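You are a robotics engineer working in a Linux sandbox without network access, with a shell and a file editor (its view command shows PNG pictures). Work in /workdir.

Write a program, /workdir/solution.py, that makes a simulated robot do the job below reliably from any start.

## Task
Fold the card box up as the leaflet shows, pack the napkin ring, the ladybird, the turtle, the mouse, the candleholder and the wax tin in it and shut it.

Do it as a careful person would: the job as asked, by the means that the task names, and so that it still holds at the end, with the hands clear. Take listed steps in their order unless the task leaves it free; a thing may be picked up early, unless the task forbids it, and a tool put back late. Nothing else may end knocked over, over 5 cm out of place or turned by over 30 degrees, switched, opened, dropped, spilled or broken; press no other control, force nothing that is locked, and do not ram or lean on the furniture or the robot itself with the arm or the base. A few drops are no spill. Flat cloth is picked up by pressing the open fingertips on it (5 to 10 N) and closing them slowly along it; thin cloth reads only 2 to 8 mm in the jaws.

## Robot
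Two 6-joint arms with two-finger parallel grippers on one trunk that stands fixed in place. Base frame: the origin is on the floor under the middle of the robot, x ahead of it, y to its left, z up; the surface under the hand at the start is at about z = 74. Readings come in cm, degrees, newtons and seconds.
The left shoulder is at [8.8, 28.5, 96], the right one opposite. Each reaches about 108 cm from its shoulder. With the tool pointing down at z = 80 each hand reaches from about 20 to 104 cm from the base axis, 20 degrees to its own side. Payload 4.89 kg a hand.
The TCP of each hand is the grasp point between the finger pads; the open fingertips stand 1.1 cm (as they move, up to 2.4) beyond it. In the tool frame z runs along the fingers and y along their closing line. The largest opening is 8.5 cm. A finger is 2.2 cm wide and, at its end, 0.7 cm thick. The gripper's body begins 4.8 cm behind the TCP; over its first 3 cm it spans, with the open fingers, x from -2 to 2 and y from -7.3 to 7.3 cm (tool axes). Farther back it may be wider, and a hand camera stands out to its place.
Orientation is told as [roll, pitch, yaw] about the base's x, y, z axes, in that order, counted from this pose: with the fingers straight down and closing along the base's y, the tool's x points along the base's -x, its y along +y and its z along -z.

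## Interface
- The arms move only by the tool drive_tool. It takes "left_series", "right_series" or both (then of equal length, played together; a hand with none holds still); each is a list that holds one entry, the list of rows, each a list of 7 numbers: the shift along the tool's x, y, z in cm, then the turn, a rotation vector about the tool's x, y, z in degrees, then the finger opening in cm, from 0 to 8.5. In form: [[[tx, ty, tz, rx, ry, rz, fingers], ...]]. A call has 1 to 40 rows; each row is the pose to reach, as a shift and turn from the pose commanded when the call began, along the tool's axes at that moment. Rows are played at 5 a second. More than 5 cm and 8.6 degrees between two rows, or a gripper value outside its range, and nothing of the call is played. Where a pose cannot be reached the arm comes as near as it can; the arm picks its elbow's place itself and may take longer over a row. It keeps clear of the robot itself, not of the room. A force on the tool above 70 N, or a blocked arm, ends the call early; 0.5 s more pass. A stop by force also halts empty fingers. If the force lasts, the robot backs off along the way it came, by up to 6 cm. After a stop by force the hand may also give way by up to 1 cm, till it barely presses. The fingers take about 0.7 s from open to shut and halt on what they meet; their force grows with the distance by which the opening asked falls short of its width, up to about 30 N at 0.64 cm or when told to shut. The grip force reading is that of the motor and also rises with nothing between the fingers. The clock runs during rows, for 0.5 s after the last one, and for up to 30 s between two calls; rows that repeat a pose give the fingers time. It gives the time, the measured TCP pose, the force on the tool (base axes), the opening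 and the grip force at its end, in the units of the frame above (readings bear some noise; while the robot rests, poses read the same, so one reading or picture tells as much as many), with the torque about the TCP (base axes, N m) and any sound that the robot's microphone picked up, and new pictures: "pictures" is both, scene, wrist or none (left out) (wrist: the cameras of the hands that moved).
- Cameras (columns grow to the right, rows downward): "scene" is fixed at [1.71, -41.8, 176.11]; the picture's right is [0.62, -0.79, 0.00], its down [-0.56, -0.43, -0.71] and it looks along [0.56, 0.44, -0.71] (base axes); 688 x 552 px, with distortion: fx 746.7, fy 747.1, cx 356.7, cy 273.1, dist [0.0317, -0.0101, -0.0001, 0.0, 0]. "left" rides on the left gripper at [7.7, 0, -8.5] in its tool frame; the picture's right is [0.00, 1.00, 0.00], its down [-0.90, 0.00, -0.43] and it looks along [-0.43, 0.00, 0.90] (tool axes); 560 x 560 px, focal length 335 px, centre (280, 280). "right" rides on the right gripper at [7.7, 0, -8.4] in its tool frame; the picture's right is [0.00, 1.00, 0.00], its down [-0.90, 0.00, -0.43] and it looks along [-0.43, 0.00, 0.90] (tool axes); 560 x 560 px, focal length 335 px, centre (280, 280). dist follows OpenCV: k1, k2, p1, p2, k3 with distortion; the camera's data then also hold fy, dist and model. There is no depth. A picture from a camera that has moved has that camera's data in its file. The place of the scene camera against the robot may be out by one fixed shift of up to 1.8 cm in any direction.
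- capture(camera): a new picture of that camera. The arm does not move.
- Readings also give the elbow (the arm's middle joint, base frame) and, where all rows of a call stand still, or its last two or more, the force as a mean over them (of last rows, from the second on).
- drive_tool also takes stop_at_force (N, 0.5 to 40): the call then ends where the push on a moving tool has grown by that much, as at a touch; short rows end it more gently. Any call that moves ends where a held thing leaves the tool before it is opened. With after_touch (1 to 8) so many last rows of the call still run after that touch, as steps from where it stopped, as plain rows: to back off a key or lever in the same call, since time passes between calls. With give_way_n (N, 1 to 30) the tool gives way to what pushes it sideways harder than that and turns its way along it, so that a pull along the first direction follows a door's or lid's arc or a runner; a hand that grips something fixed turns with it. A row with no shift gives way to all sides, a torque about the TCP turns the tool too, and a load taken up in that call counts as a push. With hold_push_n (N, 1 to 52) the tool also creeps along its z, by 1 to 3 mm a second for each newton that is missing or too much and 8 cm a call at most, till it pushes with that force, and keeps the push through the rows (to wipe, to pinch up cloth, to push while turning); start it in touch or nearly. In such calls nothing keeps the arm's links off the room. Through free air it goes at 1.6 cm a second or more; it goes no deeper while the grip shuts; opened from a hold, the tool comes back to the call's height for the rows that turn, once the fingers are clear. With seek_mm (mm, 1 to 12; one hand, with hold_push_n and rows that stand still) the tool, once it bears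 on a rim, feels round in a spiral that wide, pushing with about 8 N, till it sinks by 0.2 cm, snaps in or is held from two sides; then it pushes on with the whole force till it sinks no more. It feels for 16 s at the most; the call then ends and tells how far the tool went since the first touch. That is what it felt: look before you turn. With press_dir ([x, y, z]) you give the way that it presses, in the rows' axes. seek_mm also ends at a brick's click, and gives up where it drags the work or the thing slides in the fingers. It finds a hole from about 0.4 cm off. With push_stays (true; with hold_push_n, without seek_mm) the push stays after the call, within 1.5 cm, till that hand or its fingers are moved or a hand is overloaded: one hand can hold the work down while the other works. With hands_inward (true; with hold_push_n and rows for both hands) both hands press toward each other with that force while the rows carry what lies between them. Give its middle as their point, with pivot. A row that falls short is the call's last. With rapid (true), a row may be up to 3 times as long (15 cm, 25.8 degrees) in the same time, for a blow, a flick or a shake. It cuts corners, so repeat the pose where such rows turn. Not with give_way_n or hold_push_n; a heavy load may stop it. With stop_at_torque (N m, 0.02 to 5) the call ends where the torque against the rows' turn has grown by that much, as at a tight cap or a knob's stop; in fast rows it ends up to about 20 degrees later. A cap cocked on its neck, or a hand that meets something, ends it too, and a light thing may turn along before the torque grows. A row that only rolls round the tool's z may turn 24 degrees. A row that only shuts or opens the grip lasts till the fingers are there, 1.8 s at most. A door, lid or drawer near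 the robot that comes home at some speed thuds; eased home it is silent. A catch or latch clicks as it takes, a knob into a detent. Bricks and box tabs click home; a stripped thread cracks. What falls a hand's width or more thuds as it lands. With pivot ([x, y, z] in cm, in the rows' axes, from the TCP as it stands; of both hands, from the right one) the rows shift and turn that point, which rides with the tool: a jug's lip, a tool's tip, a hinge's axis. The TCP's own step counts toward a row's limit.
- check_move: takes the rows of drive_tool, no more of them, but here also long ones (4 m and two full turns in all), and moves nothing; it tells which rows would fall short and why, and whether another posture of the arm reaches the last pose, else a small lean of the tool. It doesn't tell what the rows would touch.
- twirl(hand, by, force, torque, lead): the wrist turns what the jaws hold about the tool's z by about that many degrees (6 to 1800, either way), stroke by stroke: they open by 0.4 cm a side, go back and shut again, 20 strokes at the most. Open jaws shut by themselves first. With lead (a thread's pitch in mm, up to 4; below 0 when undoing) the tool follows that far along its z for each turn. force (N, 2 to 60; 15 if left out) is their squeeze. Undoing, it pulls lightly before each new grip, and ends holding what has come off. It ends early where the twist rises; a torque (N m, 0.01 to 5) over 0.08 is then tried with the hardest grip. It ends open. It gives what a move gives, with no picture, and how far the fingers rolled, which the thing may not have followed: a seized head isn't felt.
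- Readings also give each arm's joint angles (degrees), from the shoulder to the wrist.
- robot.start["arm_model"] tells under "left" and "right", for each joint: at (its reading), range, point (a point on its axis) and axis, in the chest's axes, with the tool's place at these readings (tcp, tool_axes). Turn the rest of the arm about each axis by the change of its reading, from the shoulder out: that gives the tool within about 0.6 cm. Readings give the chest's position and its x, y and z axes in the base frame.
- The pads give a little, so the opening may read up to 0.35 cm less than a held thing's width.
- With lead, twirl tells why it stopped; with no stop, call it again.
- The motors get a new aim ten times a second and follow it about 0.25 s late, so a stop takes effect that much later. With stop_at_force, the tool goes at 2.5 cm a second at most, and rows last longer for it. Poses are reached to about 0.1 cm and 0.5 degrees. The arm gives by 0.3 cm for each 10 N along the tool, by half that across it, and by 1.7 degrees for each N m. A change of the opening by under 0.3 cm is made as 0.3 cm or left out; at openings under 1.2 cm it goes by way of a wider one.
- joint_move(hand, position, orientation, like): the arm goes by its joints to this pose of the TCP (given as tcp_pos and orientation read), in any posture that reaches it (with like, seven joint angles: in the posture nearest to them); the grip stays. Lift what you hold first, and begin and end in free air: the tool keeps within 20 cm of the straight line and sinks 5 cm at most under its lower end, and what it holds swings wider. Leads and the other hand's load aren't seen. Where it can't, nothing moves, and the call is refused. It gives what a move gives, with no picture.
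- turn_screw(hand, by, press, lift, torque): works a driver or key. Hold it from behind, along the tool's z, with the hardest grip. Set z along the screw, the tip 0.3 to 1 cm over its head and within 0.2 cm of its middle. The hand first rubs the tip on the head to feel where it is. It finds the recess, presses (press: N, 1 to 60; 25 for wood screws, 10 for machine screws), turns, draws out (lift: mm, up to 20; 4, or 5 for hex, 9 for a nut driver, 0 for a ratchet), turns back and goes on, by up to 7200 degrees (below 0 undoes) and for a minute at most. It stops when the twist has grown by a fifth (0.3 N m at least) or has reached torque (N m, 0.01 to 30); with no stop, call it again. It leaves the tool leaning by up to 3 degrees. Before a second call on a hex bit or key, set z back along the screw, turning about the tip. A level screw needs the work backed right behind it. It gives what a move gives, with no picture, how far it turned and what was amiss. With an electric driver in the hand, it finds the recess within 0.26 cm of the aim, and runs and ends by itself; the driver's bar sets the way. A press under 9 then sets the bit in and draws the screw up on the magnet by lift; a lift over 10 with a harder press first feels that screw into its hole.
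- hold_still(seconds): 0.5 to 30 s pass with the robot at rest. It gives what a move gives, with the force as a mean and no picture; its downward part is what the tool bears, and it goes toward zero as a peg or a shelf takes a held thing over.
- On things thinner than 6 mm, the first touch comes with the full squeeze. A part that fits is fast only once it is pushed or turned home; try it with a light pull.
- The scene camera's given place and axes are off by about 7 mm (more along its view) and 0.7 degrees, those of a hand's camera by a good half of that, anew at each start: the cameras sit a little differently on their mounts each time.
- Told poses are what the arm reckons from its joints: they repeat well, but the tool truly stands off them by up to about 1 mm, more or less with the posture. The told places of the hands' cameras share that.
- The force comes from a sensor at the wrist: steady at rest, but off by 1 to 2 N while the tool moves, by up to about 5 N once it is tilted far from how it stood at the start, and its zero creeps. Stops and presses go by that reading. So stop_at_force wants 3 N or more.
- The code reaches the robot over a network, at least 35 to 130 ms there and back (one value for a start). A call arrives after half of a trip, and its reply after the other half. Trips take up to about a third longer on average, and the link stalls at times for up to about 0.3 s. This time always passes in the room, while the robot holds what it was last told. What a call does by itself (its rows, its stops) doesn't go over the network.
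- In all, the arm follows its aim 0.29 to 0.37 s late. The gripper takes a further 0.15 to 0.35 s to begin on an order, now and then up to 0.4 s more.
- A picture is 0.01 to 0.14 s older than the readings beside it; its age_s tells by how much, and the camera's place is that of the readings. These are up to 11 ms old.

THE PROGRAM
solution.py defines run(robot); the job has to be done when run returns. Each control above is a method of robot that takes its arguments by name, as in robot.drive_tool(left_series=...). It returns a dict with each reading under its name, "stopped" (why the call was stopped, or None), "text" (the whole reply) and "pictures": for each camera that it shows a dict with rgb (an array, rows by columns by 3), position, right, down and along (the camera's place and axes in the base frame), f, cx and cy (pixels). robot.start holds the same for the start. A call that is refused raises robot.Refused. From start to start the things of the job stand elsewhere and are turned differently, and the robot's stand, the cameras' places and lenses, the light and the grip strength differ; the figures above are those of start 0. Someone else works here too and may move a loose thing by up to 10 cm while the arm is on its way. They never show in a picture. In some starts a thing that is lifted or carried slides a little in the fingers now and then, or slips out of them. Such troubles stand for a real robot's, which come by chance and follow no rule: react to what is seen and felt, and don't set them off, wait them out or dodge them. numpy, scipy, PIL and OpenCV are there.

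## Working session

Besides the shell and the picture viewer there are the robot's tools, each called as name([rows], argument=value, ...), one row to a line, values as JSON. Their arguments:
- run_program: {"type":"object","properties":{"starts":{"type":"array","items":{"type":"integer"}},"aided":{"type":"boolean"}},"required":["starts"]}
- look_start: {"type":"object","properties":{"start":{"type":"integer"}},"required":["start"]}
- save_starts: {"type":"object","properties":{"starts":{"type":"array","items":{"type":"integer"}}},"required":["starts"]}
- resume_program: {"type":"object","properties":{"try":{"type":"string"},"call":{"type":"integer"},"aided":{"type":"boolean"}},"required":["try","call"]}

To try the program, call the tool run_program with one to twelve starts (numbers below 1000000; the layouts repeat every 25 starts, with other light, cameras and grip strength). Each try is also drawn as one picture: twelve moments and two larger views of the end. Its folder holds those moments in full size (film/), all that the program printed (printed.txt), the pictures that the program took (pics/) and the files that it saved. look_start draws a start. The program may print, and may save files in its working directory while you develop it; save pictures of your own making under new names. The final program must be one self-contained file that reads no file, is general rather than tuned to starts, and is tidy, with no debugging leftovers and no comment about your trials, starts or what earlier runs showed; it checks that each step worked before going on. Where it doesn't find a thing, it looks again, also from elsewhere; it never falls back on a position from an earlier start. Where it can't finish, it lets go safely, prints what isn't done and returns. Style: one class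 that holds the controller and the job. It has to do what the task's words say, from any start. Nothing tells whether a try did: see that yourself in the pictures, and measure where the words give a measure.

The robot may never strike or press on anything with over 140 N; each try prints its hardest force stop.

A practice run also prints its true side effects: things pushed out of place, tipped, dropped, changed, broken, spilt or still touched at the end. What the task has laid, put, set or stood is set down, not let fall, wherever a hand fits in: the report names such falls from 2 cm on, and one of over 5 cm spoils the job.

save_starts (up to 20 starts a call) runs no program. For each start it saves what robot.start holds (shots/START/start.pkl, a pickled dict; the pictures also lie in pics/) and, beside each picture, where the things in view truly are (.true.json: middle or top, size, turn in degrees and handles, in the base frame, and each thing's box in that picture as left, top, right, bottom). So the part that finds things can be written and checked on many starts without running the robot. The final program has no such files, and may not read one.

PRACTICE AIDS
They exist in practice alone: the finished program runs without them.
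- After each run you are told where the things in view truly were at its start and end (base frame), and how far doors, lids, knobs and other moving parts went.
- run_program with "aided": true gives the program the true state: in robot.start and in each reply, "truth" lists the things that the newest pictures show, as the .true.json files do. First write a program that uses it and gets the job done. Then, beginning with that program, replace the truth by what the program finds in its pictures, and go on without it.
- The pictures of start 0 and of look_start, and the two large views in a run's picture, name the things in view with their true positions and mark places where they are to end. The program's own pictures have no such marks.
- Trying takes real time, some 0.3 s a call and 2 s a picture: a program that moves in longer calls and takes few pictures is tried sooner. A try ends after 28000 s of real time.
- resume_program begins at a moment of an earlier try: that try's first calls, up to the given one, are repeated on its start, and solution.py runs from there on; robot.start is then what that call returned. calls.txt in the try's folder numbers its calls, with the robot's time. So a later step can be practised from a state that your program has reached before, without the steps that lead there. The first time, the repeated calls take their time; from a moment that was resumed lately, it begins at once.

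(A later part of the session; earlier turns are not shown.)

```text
truly, parts that move: card box lid turns from 90 (shut) to 0 (open) degrees: -0 at the start, -0 to -0 on the way, -0 at the end; card box back wall turns from 90 (shut) to 0 (open) degrees: -0 at the start, -0 to -0 on the way, -0 at the end; card box left lid wing turns from 90 (shut) to 0 (open) degrees: 0 at the start, 0 to 0 on the way, 0 at the end; card box right lid wing turns from 90 (shut) to 0 (open) degrees: 0 at the start, 0 to 0 on the way, 0 at the end; card box left back ear turns from 90 (shut) to 0 (open) degrees: 0 at the start, 0 to 0 on the way, 0 at the end; card box lid flap turns from 90 (shut) to 0 (open) degrees: 0 at the start, 0 to 0 on the way, 0 at the end; card box right back ear turns from 90 (shut) to 0 (open) degrees: 0 at the start, 0 to 0 on the way, 0 at the end; card box left side turns from 90 (shut) to 0 (open) degrees: 0 at the start, 0 to 0 on the way, 0 at the end

start 11: the program ran to its end; ended at 21 s after 8 calls; force stops 0; side effects: none; picture: runs/038_start11/film.png
truly, at the start (base frame, cm): card box middle [79.3, 1.1, 74.1], turned -15.0 degrees; napkin ring middle [90.7, -37.4, 75.0], turned -153.0 degrees; card box inside top [79.3, 1.2, 74.3], turned -15.0 degrees; ladybird middle [102.0, -22.2, 74.9], turned -14.0 degrees; turtle middle [99.5, -31.0, 74.9], turned 175.0 degrees; mouse middle [77.9, -33.5, 75.0], turned -76.0 degrees; candleholder middle [93.0, -21.1, 75.0], turned -26.0 degrees; wax tin middle [84.0, -23.2, 74.9], turned -82.0 degrees; card box left side middle [68.1, 4.1, 74.1], turned to 0.0 degrees (shut 90.0, open 0.0); card box left back ear middle [71.0, 14.7, 74.1], turned to 0.0 degrees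 (shut 90.0, open 0.0); card box left front ear middle [65.2, -6.8, 74.1], turned to -0.0 degrees (shut 90.0, open 0.0); tray middle [79.0, -44.5, 75.2], turned -90.0 degrees; card box left lid wing middle [74.8, 25.0, 74.1], turned to 0.0 degrees (shut 90.0, open 0.0); card box back wall middle [82.2, 11.7, 74.1], turned to -0.0 degrees (shut 90.0, open 0.0); card box front wall middle [76.4, -9.6, 74.1], turned to -0.0 degrees (shut 90.0, open 0.0); card box wall top middle [75.7, -12.3, 74.1], turned to -0.0 degrees (shut 90.0, open 0.0)
truly, at the end (base frame, cm): card box middle [79.3, 1.1, 74.1], turned -15.0 degrees; napkin ring middle [90.7, -37.4, 75.0], turned -153.0 degrees; card box inside top [79.3, 1.2, 74.3], turned -15.0 degrees; ladybird middle [102.0, -22.2, 74.9], turned -14.0 degrees; turtle middle [99.5, -31.0, 74.9], turned 175.0 degrees; mouse middle [77.9, -33.5, 75.0], turned -76.0 degrees; candleholder middle [93.0, -21.1, 75.0], turned -26.0 degrees; wax tin middle [84.0, -23.2, 74.9], turned -82.0 degrees; card box inner wall middle [75.0, -14.9, 74.1], turned to 0.0 degrees (shut 90.0, open 0.0); card box wall top middle [75.7, -12.3, 74.1], turned to -0.0 degrees (shut 90.0, open 0.0); card box front wall middle [76.4, -9.6, 74.1], turned to -0.0 degrees (shut 90.0, open 0.0); card box right front ear middle [87.5, -12.8, 74.1], turned to -0.0 degrees (shut 90.0, open 0.0); card box left front ear middle [65.2, -6.8, 74.1], turned to -0.0 degrees (shut 90.0, open 0.0); card box right side middle [90.5, -2.0, 74.1], turned to 0.0 degrees (shut 90.0, open 0.0); card box left side middle [68.1, 4.1, 74.1], turned to 0.0 degrees (shut 90.0, open 0.0); tray middle [79.0, -44.5, 75.2], turned -90.0 degrees
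truly, parts that move: card box left side turns from 90 (shut) to 0 (open) degrees: 0 at the start, 0 to 0 on the way, 0 at the end; card box left back ear turns from 90 (shut) to 0 (open) degrees: 0 at the start, 0 to 0 on the way, 0 at the end; card box left front ear turns from 90 (shut) to 0 (open) degrees: -0 at the start, -0 to -0 on the way, -0 at the end; card box left lid wing turns from 90 (shut) to 0 (open) degrees: 0 at the start, 0 to 0 on the way, 0 at the end; card box back wall turns from 90 (shut) to 0 (open) degrees: -0 at the start, -0 to -0 on the way, -0 at the end; card box front wall turns from 90 (shut) to 0 (open) degrees: -0 at the start, -0 to -0 on the way, -0 at the end; card box wall top turns from 90 (shut) to 0 (open) degrees: -0 at the start, -0 to -0 on the way, -0 at the end; card box inner wall turns from 90 (shut) to 0 (open) degrees: 0 at the start, 0 to 0 on the way, 0 at the end

start 12: the program ran to its end; ended at 20 s after 8 calls; force stops 0; side effects: none; picture: runs/038_start12/film.png
truly, at the start (base frame, cm): card box middle [80.4, 9.1, 74.1], turned -1.0 degrees; napkin ring middle [84.5, -16.5, 75.0], turned 4.0 degrees; card box inside top [80.4, 9.2, 74.3], turned -1.0 degrees; ladybird middle [82.9, -24.9, 74.9], turned -73.0 degrees; turtle middle [103.0, -0.8, 74.9], turned -39.0 degrees; mouse middle [92.3, -23.2, 75.0], turned 148.0 degrees; candleholder middle [74.4, -24.2, 75.0], turned 23.0 degrees; wax tin middle [110.3, -23.8, 74.9], turned -23.0 degrees; card box left back ear middle [69.0, 20.2, 74.1], turned to 0.0 degrees (shut 90.0, open 0.0); card box left side middle [68.8, 9.2, 74.1], turned to -0.0 degrees (shut 90.0, open 0.0); card box left lid wing middle [70.1,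 31.2, 74.1], turned to 0.0 degrees (shut 90.0, open 0.0); card box left front ear middle [68.7, -2.0, 74.1], turned to -0.0 degrees (shut 90.0, open 0.0); card box back wall middle [80.5, 20.1, 74.1], turned to -0.0 degrees (shut 90.0, open 0.0); card box lid middle [80.7, 30.7, 74.1], turned to 0.0 degrees (shut 90.0, open 0.0); tray middle [84.0, -39.5, 75.2], turned -90.0 degrees; card box front wall middle [80.2, -2.0, 74.1], turned to -0.0 degrees (shut 90.0, open 0.0)
truly, at the end (base frame, cm): card box middle [80.4, 9.1, 74.1], turned -1.0 degrees; napkin ring middle [84.5, -16.5, 75.0], turned 4.0 degrees; card box inside top [80.4, 9.2, 74.3], turned -1.0 degrees; ladybird middle [82.9, -24.9, 74.9], turned -73.0 degrees; turtle middle [103.0, -0.8, 74.9], turned -39.0 degrees; mouse middle [92.3, -23.2, 75.0], turned 148.0 degrees; candleholder middle [74.4, -24.2, 75.0], turned 23.0 degrees; wax tin middle [110.3, -23.8, 74.9], turned -23.0 degrees; card box inner wall middle [80.2, -7.4, 74.1], turned to 0.0 degrees (shut 90.0, open 0.0); card box wall top middle [80.2, -4.7, 74.1], turned to -0.0 degrees (shut 90.0, open 0.0); card box front wall middle [80.2, -2.0, 74.1], turned to -0.0 degrees (shut 90.0, open 0.0); card box left front ear middle [68.7, -2.0, 74.1], turned to -0.0 degrees (shut 90.0, open 0.0); card box right front ear middle [91.8, -2.3, 74.1], turned to -0.0 degrees (shut 90.0, open 0.0); tray middle [84.0, -39.5, 75.2], turned -90.0 degrees; card box left side middle [68.8, 9.2, 74.1], turned to -0.0 degrees (shut 90.0, open 0.0); card box right side middle [91.9, 8.9, 74.1], turned to 0.0 degrees (shut 90.0, open 0.0)
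truly, parts that move: card box left back ear turns from 90 (shut) to 0 (open) degrees: 0 at the start, 0 to 0 on the way, 0 at the end; card box left side turns from 90 (shut) to 0 (open) degrees: -0 at the start, -0 to -0 on the way, -0 at the end; card box left lid wing turns from 90 (shut) to 0 (open) degrees: 0 at the start, 0 to 0 on the way, 0 at the end; card box left front ear turns from 90 (shut) to 0 (open) degrees: -0 at the start, -0 to -0 on the way, -0 at the end; card box back wall turns from 90 (shut) to 0 (open) degrees: -0 at the start, -0 to -0 on the way, -0 at the end; card box lid turns from 90 (shut) to 0 (open) degrees: 0 at the start, 0 to 0 on the way, 0 at the end; card box front wall turns from 90 (shut) to 0 (open) degrees: -0 at the start, -0 to -0 on the way, -0 at the end; card box inner wall turns from 90 (shut) to 0 (open) degrees: 0 at the start, 0 to 0 on the way, 0 at the end

start 16: the program ran to its end; ended at 19 s after 8 calls; force stops 0; side effects: none; picture: runs/038_start16/film.png
truly, at the start (base frame, cm): card box middle [84.3, 24.1, 74.1], turned 34.0 degrees; napkin ring middle [96.8, -8.6, 75.0], turned -41.0 degrees; card box inside top [84.3, 24.3, 74.3], turned 34.0 degrees; ladybird middle [74.3, -11.5, 74.9], turned -46.0 degrees; turtle middle [67.4, 9.5, 74.9], turned -96.0 degrees; mouse middle [85.4, -8.7, 75.0], turned 37.0 degrees; candleholder middle [75.2, 6.0, 75.0], turned 134.0 degrees; wax tin middle [74.5, -4.0, 74.9], turned 163.0 degrees; card box left lid wing middle [63.4, 36.5, 74.1], turned to 0.0 degrees (shut 90.0, open 0.0); card box left back ear middle [68.6, 26.9, 74.1], turned to 0.0 degrees (shut 90.0, open 0.0); card box lid middle [72.4, 42.1, 74.1], turned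 to 0.0 degrees (shut 90.0, open 0.0); card box left side middle [74.7, 17.7, 74.1], turned to 0.0 degrees (shut 90.0, open 0.0); card box back wall middle [78.2, 33.3, 74.1], turned to -0.0 degrees (shut 90.0, open 0.0); card box lid flap middle [66.8, 50.5, 74.1], turned to 0.0 degrees (shut 90.0, open 0.0); tray middle [74.0, -24.5, 75.2], turned -90.0 degrees; card box right lid wing middle [81.0, 48.2, 74.1], turned to 0.0 degrees (shut 90.0, open 0.0)
truly, at the end (base frame, cm): card box middle [84.3, 24.1, 74.1], turned 34.0 degrees; napkin ring middle [96.8, -8.6, 75.0], turned -41.0 degrees; card box inside top [84.3, 24.3, 74.3], turned 34.0 degrees; ladybird middle [74.3, -11.5, 74.9], turned -46.0 degrees; turtle middle [67.4, 9.5, 74.9], turned -96.0 degrees; mouse middle [85.4, -8.7, 75.0], turned 37.0 degrees; candleholder middle [75.2, 6.0, 75.0], turned 134.0 degrees; wax tin middle [74.5, -4.0, 74.9], turned 163.0 degrees; tray middle [74.0, -24.5, 75.2], turned -90.0 degrees; card box left front ear middle [81.0, 8.4, 74.1], turned to -0.0 degrees (shut 90.0, open 0.0); card box lid flap middle [66.8, 50.5, 74.1], turned to 0.0 degrees (shut 90.0, open 0.0); card box lid middle [72.4, 42.1, 74.1], turned to 0.0 degrees (shut 90.0, open 0.0); card box left lid wing middle [63.4, 36.5, 74.1], turned to 0.0 degrees (shut 90.0, open 0.0); card box inner wall middle [93.5, 10.4, 74.1], turned to 0.0 degrees (shut 90.0, open 0.0); card box right lid wing middle [81.0, 48.2, 74.1], turned to 0.0 degrees (shut 90.0, open 0.0); card box wall top middle [92.0, 12.6, 74.1], turned to -0.0 degrees (shut 90.0, open 0.0)
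truly, parts that move: card box left lid wing turns from 90 (shut) to 0 (open) degrees: 0 at the start, 0 to 0 on the way, 0 at the end; card box left back ear turns from 90 (shut) to 0 (open) degrees: 0 at the start, 0 to 0 on the way, 0 at the end; card box lid turns from 90 (shut) to 0 (open) degrees: 0 at the start, 0 to 0 on the way, 0 at the end; card box left side turns from 90 (shut) to 0 (open) degrees: 0 at the start, 0 to 0 on the way, 0 at the end; card box back wall turns from 90 (shut) to 0 (open) degrees: -0 at the start, -0 to -0 on the way, -0 at the end; card box lid flap turns from 90 (shut) to 0 (open) degrees: 0 at the start, 0 to 0 on the way, 0 at the end; card box right lid wing turns from 90 (shut) to 0 (open) degrees: 0 at the start, 0 to 0 on the way, 0 at the end; card box right back ear turns from 90 (shut) to 0 (open) degrees: 0 at the start, 0 to 0 on the way, 0 at the end

start 20: the program ran to its end; ended at 20 s after 8 calls; force stops 0; side effects: none; picture: runs/038_start20/film.png
truly, at the start (base frame, cm): card box middle [74.0, 5.6, 74.1], turned 22.0 degrees; napkin ring middle [96.1, -22.6, 75.0], turned -117.0 degrees; card box inside top [73.9, 5.8, 74.3], turned 22.0 degrees; ladybird middle [79.4, -26.1, 74.9], turned -130.0 degrees; turtle middle [65.2, -41.8, 74.9], turned -108.0 degrees; mouse middle [83.2, -18.0, 75.0], turned -175.0 degrees; candleholder middle [100.0, -30.9, 75.0], turned -115.0 degrees; wax tin middle [68.0, -20.2, 74.9], turned -20.0 degrees; tray middle [74.0, -44.5, 75.2], turned -90.0 degrees; card box left back ear middle [59.1, 11.5, 74.1], turned to 0.0 degrees (shut 90.0, open 0.0); card box left side middle [63.3, 1.3, 74.1], turned to 0.0 degrees (shut 90.0, open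 0.0); card box left lid wing middle [55.9, 22.0, 74.1], turned to 0.0 degrees (shut 90.0, open 0.0); card box back wall middle [69.8, 15.9, 74.1], turned to -0.0 degrees (shut 90.0, open 0.0); card box left front ear middle [67.5, -9.1, 74.1], turned to -0.0 degrees (shut 90.0, open 0.0); card box lid middle [65.8, 25.7, 74.1], turned to -0.0 degrees (shut 90.0, open 0.0); card box front wall middle [78.1, -4.6, 74.1], turned to -0.0 degrees (shut 90.0, open 0.0)
truly, at the end (base frame, cm): card box middle [74.0, 5.6, 74.1], turned 22.0 degrees; napkin ring middle [96.1, -22.6, 75.0], turned -117.0 degrees; card box inside top [73.9, 5.8, 74.3], turned 22.0 degrees; ladybird middle [79.4, -26.1, 74.9], turned -130.0 degrees; mouse middle [83.2, -18.0, 75.0], turned -175.0 degrees; candleholder middle [100.0, -30.9, 75.0], turned -115.0 degrees; wax tin middle [68.0, -20.2, 74.9], turned -20.0 degrees; card box inner wall middle [80.2, -9.7, 74.1], turned to -0.0 degrees (shut 90.0, open 0.0); card box wall top middle [79.2, -7.2, 74.1], turned to -0.0 degrees (shut 90.0, open 0.0); card box left front ear middle [67.5, -9.1, 74.1], turned to -0.0 degrees (shut 90.0, open 0.0); card box front wall middle [78.1, -4.6, 74.1], turned to -0.0 degrees (shut 90.0, open 0.0); card box right front ear middle [88.9, -0.4, 74.1], turned to -0.0 degrees (shut 90.0, open 0.0); card box left side middle [63.3, 1.3, 74.1], turned to 0.0 degrees (shut 90.0, open 0.0); tray middle [74.0, -44.5, 75.2], turned -90.0 degrees; card box right side middle [84.7, 10.0, 74.1], turned to 0.0 degrees (shut 90.0, open 0.0); card box lid flap middle [62.0, 35.0, 74.1], turned to 0.0 degrees (shut 90.0, open 0.0)
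truly, parts that move: card box left back ear turns from 90 (shut) to 0 (open) degrees: 0 at the start, 0 to 0 on the way, 0 at the end; card box left side turns from 90 (shut) to 0 (open) degrees: 0 at the start, 0 to 0 on the way, 0 at the end; card box left lid wing turns from 90 (shut) to 0 (open) degrees: 0 at the start, 0 to 0 on the way, 0 at the end; card box back wall turns from 90 (shut) to 0 (open) degrees: -0 at the start, -0 to -0 on the way, -0 at the end; card box left front ear turns from 90 (shut) to 0 (open) degrees: -0 at the start, -0 to -0 on the way, -0 at the end; card box lid turns from 90 (shut) to 0 (open) degrees: -0 at the start, -0 to -0 on the way, -0 at the end; card box front wall turns from 90 (shut) to 0 (open) degrees: -0 at the start, -0 to -0 on the way, -0 at the end; card box right lid wing turns from 90 (shut) to 0 (open) degrees: 0 at the start, 0 to 0 on the way, 0 at the end

start 22: the program ran to its end; ended at 21 s after 8 calls; force stops 0; side effects: none; picture: runs/038_start22/film.png
truly, at the start (base frame, cm): card box middle [83.1, 11.3, 74.1], turned 4.0 degrees; napkin ring middle [64.6, -3.1, 75.0], turned -136.0 degrees; card box inside top [83.1, 11.5, 74.3], turned 4.0 degrees; ladybird middle [89.0, -23.8, 74.9], turned 144.0 degrees; turtle middle [68.5, -23.0, 74.9], turned 179.0 degrees; mouse middle [78.2, -19.6, 75.0], turned 147.0 degrees; candleholder middle [78.7, -11.9, 75.0], turned -4.0 degrees; wax tin middle [66.7, -16.9, 74.9], turned -97.0 degrees; tray middle [74.0, -34.5, 75.2], turned -90.0 degrees; card box left side middle [71.6, 10.5, 74.1], turned to 0.0 degrees (shut 90.0, open 0.0); card box left back ear middle [70.8, 21.5, 74.1], turned to 0.0 degrees (shut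 90.0, open 0.0); card box left front ear middle [72.4, -0.7, 74.1], turned to -0.0 degrees (shut 90.0, open 0.0); card box left lid wing middle [71.0, 32.4, 74.1], turned to 0.0 degrees (shut 90.0, open 0.0); card box back wall middle [82.3, 22.3, 74.1], turned to -0.0 degrees (shut 90.0, open 0.0)
truly, at the end (base frame, cm): card box middle [83.1, 11.3, 74.1], turned 4.0 degrees; napkin ring middle [64.6, -3.1, 75.0], turned -136.0 degrees; card box inside top [83.1, 11.5, 74.3], turned 4.0 degrees; ladybird middle [89.0, -23.8, 74.9], turned 144.0 degrees; turtle middle [68.5, -23.0, 74.9], turned 179.0 degrees; mouse middle [78.2, -19.6, 75.0], turned 147.0 degrees; candleholder middle [78.7, -11.9, 75.0], turned -4.0 degrees; wax tin middle [66.7, -16.9, 74.9], turned -97.0 degrees; card box inner wall middle [84.3, -5.2, 74.1], turned to 0.0 degrees (shut 90.0, open 0.0); tray middle [74.0, -34.5, 75.2], turned -90.0 degrees; card box wall top middle [84.1, -2.5, 74.1], turned to -0.0 degrees (shut 90.0, open 0.0); card box left front ear middle [72.4, -0.7, 74.1], turned to -0.0 degrees (shut 90.0, open 0.0); card box front wall middle [83.9, 0.2, 74.1], turned to -0.0 degrees (shut 90.0, open 0.0); card box right front ear middle [95.4, 0.9, 74.1], turned to -0.0 degrees (shut 90.0, open 0.0); card box left side middle [71.6, 10.5, 74.1], turned to 0.0 degrees (shut 90.0, open 0.0); card box left lid wing middle [71.0, 32.4, 74.1], turned to 0.0 degrees (shut 90.0, open 0.0)
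truly, parts that move: card box left side turns from 90 (shut) to 0 (open) degrees: 0 at the start, 0 to 0 on the way, 0 at the end; card box left back ear turns from 90 (shut) to 0 (open) degrees: 0 at the start, 0 to 0 on the way, 0 at the end; card box left front ear turns from 90 (shut) to 0 (open) degrees: -0 at the start, -0 to -0 on the way, -0 at the end; card box left lid wing turns from 90 (shut) to 0 (open) degrees: 0 at the start, 0 to 0 on the way, 0 at the end; card box back wall turns from 90 (shut) to 0 (open) degrees: -0 at the start, -0 to -0 on the way, -0 at the end; card box lid turns from 90 (shut) to 0 (open) degrees: 0 at the start, 0 to 0 on the way, 0 at the end; card box lid flap turns from 90 (shut) to 0 (open) degrees: 0 at the start, 0 to 0 on the way, 0 at the end; card box inner wall turns from 90 (shut) to 0 (open) degrees: 0 at the start, 0 to 0 on the way, 0 at the end
```

```bash
cd /workdir; ls runs | tail -13; ls runs/038*/pics
```

```text
037_start3
038_start0
038_start1
038_start11
038_start12
038_start16
038_start2
038_start20
038_start22
038_start4
038_start5
038_start6
038_start9
runs/038_start0/pics:
000_left.json
000_left.png
000_right.json
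000_right.png
000_scene.json
000_scene.png
001_left.json
001_left.png
001_right.json
001_right.png
001_scene.json
001_scene.png
002_left.json
002_left.png
002_right.json
002_right.png
003_left.json
003_left.png
004_left.json
004_left.png
007_right.json
007_right.png
008_right.json
008_right.png
010_right.json
010_right.png

runs/038_start1/pics:
000_left.json
000_left.png
000_right.json
000_right.png
000_scene.json
000_scene.png
001_left.json
001_left.png
001_right.json
001_right.png
001_scene.json
001_scene.png
002_left.json
002_left.png
002_right.json
002_right.png
003_left.json
003_left.png
005_left.json
005_left.png
008_right.json
008_right.png
009_right.json
009_right.png
010_right.json
010_right.png

runs/038_start11/pics:
000_left.json
000_left.png
000_right.json
000_right.png
000_scene.json
000_scene.png
001_left.json
001_left.png
001_right.json
001_right.png
001_scene.json
001_scene.png
002_left.json
002_left.png
002_right.json
002_right.png
003_left.json
003_left.png
004_left.json
004_left.png
007_right.json
007_right.png
008_right.json
008_right.png
010_right.json
010_right.png

runs/038_start12/pics:
000_left.json
000_left.png
000_right.json
000_right.png
000_scene.json
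000_scene.png
001_left.json
001_left.png
001_right.json
001_right.png
001_scene.json
001_scene.png
002_left.json
002_left.png
002_right.json
002_right.png
003_left.json
003_left.png
004_left.json
004_left.png
007_right.json
007_right.png
008_right.json
008_right.png
010_right.json
010_right.png

runs/038_start16/pics:
000_left.json
000_left.png
000_right.json
000_right.png
000_scene.json
000_scene.png
001_left.json
001_left.png
001_right.json
001_right.png
001_scene.json
001_scene.png
002_left.json
002_left.png
002_right.json
002_right.png
003_left.json
003_left.png
004_left.json
004_left.png
007_right.json
007_right.png
008_right.json
008_right.png
010_right.json
010_right.png

runs/038_start2/pics:
000_left.json
000_left.png
000_right.json
000_right.png
000_scene.json
000_scene.png
001_left.json
001_left.png
001_right.json
001_right.png
001_scene.json
001_scene.png
002_left.json
002_left.png
002_right.json
002_right.png
003_left.json
003_left.png
004_left.json
004_left.png
007_right.json
007_right.png
008_right.json
008_right.png
010_right.json
010_right.png

runs/038_start20/pics:
000_left.json
000_left.png
000_right.json
000_right.png
000_scene.json
000_scene.png
001_left.json
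001_left.png
001_right.json
001_right.png
001_scene.json
001_scene.png
002_left.json
002_left.png
002_right.json
002_right.png
003_left.json
003_left.png
004_left.json
004_left.png
007_right.json
007_right.png
008_right.json
008_right.png
010_right.json
010_right.png

runs/038_start22/pics:
000_left.json
000_left.png
000_right.json
000_right.png
000_scene.json
000_scene.png
001_left.json
001_left.png
001_right.json
001_right.png
001_scene.json
001_scene.png
002_left.json
002_left.png
002_right.json
002_right.png
003_left.json
003_left.png
004_left.json
004_left.png
007_right.json
007_right.png
008_right.json
008_right.png
010_right.json
010_right.png

runs/038_start4/pics:
000_left.json
000_left.png
000_right.json
000_right.png
000_scene.json
000_scene.png
001_left.json
001_left.png
001_right.json
001_right.png
001_scene.json
001_scene.png
002_left.json
002_left.png
002_right.json
002_right.png
003_left.json
003_left.png
005_left.json
005_left.png
008_right.json
008_right.png
009_right.json
009_right.png
010_right.json
010_right.png

runs/038_start5/pics:
000_left.json
000_left.png
000_right.json
000_right.png
000_scene.json
000_scene.png
001_left.json
001_left.png
001_right.json
001_right.png
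001_scene.json
001_scene.png
002_left.json
002_left.png
002_right.json
002_right.png
003_left.json
003_left.png
004_left.json
004_left.png
007_right.json
007_right.png
008_right.json
008_right.png
010_right.json
010_right.png

runs/038_start6/pics:
000_left.json
000_left.png
000_right.json
000_right.png
000_scene.json
000_scene.png
001_left.json
001_left.png
001_right.json
001_right.png
001_scene.json
001_scene.png
002_left.json
002_left.png
002_right.json
002_right.png
003_left.json
003_left.png
005_left.json
005_left.png
008_right.json
008_right.png
009_right.json
009_right.png
010_right.json
010_right.png

runs/038_start9/pics:
000_left.json
000_left.png
000_right.json
000_right.png
000_scene.json
000_scene.png
001_left.json
001_left.png
001_right.json
001_right.png
001_scene.json
001_scene.png
002_left.json
002_left.png
002_right.json
002_right.png
003_left.json
003_left.png
004_left.json
004_left.png
007_right.json
007_right.png
008_right.json
008_right.png
010_right.json
010_right.png
```

```bash
cd /workdir && wc -l base.py && cat geo.py mont.py kin.py
```

```text
329 base.py
import json,numpy as np,cv2
def load(p):
    c=json.load(open(p.replace('.png','.json')))
    for k in('position','right','down','along'): c[k]=np.array(c[k],float)
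    c['bgr']=cv2.imread(p); c['rgb']=c['bgr'][...,::-1].copy(); return c
def ray(c,u,v):
    x=(u-c['cx'])/c['f'];y=(v-c['cy'])/c.get('fy',c['f'])
    d=c['right']*x+c['down']*y+c['along'];return d/np.linalg.norm(d)
def onz(c,u,v,z):
    d=ray(c,u,v);return c['position']+d*(z-c['position'][2])/d[2]
def tri(obs):
    A=np.zeros((3,3));b=np.zeros(3)
    for c,u,v in obs:
        d=ray(c,u,v);P=np.eye(3)-np.outer(d,d);A+=P;b+=P@c['position']
    return np.linalg.solve(A,b)
def proj(c,P):
    q=np.asarray(P,float)-c['position']
    z=q@c['along'];x=q@c['right']/z;y=q@c['down']/z
    if 'dist' in c:
        k=c['dist'];r2=x*x+y*y;s=1+k[0]*r2+k[1]*r2*r2;x=x*s;y=y*s
    return np.stack([c['cx']+c['f']*x,c['cy']+c.get('fy',c['f'])*y],-1)
import sys,cv2,numpy as np
def mont(files,cols,scale,out,labels=None):
    ims=[cv2.imread(f) if isinstance(f,str) else f for f in files]
    ims=[cv2.resize(i,None,fx=scale,fy=scale,interpolation=cv2.INTER_AREA if scale<1 else cv2.INTER_CUBIC) for i in ims]
    h=max(i.shape[0] for i in ims);w=max(i.shape[1] for i in ims)
    rows=(len(ims)+cols-1)//cols
    M=np.zeros((rows*h,cols*w,3),np.uint8)
    for k,i in enumerate(ims):
        r,c=divmod(k,cols);M[r*h:r*h+i.shape[0],c*w:c*w+i.shape[1]]=i
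        cv2.putText(M,str(labels[k] if labels else k),(c*w+5,r*h+18),0,0.6,(0,255,255),2)
    cv2.imwrite(out,M)
if __name__=='__main__':
    mont(sys.argv[4:],int(sys.argv[2]),float(sys.argv[3]),sys.argv[1],[f.split('/')[-1][:-4] for f in sys.argv[4:]])
import numpy as np,pickle
from scipy.spatial.transform import Rotation as Rot
def fk(m,q,chest=np.array([0,0,96.01])):
    R=np.eye(3); t=np.zeros(3); ax=[];pt=[]
    for i in (0,1,3,4,5,6):
        a=np.array(m['axis'][i]);c=np.array(m['point'][i])
        ax.append(R@a); pt.append(R@c+t)
        Q=Rot.from_rotvec(a*np.radians(q[i]-m['at'][i])).as_matrix()
        t=t+R@(c-Q@c); R=R@Q
    p=R@m['tcp']+t
    return p+chest,R@np.array(m['tool_axes']).T,np.array(ax),np.array(pt)+chest
```

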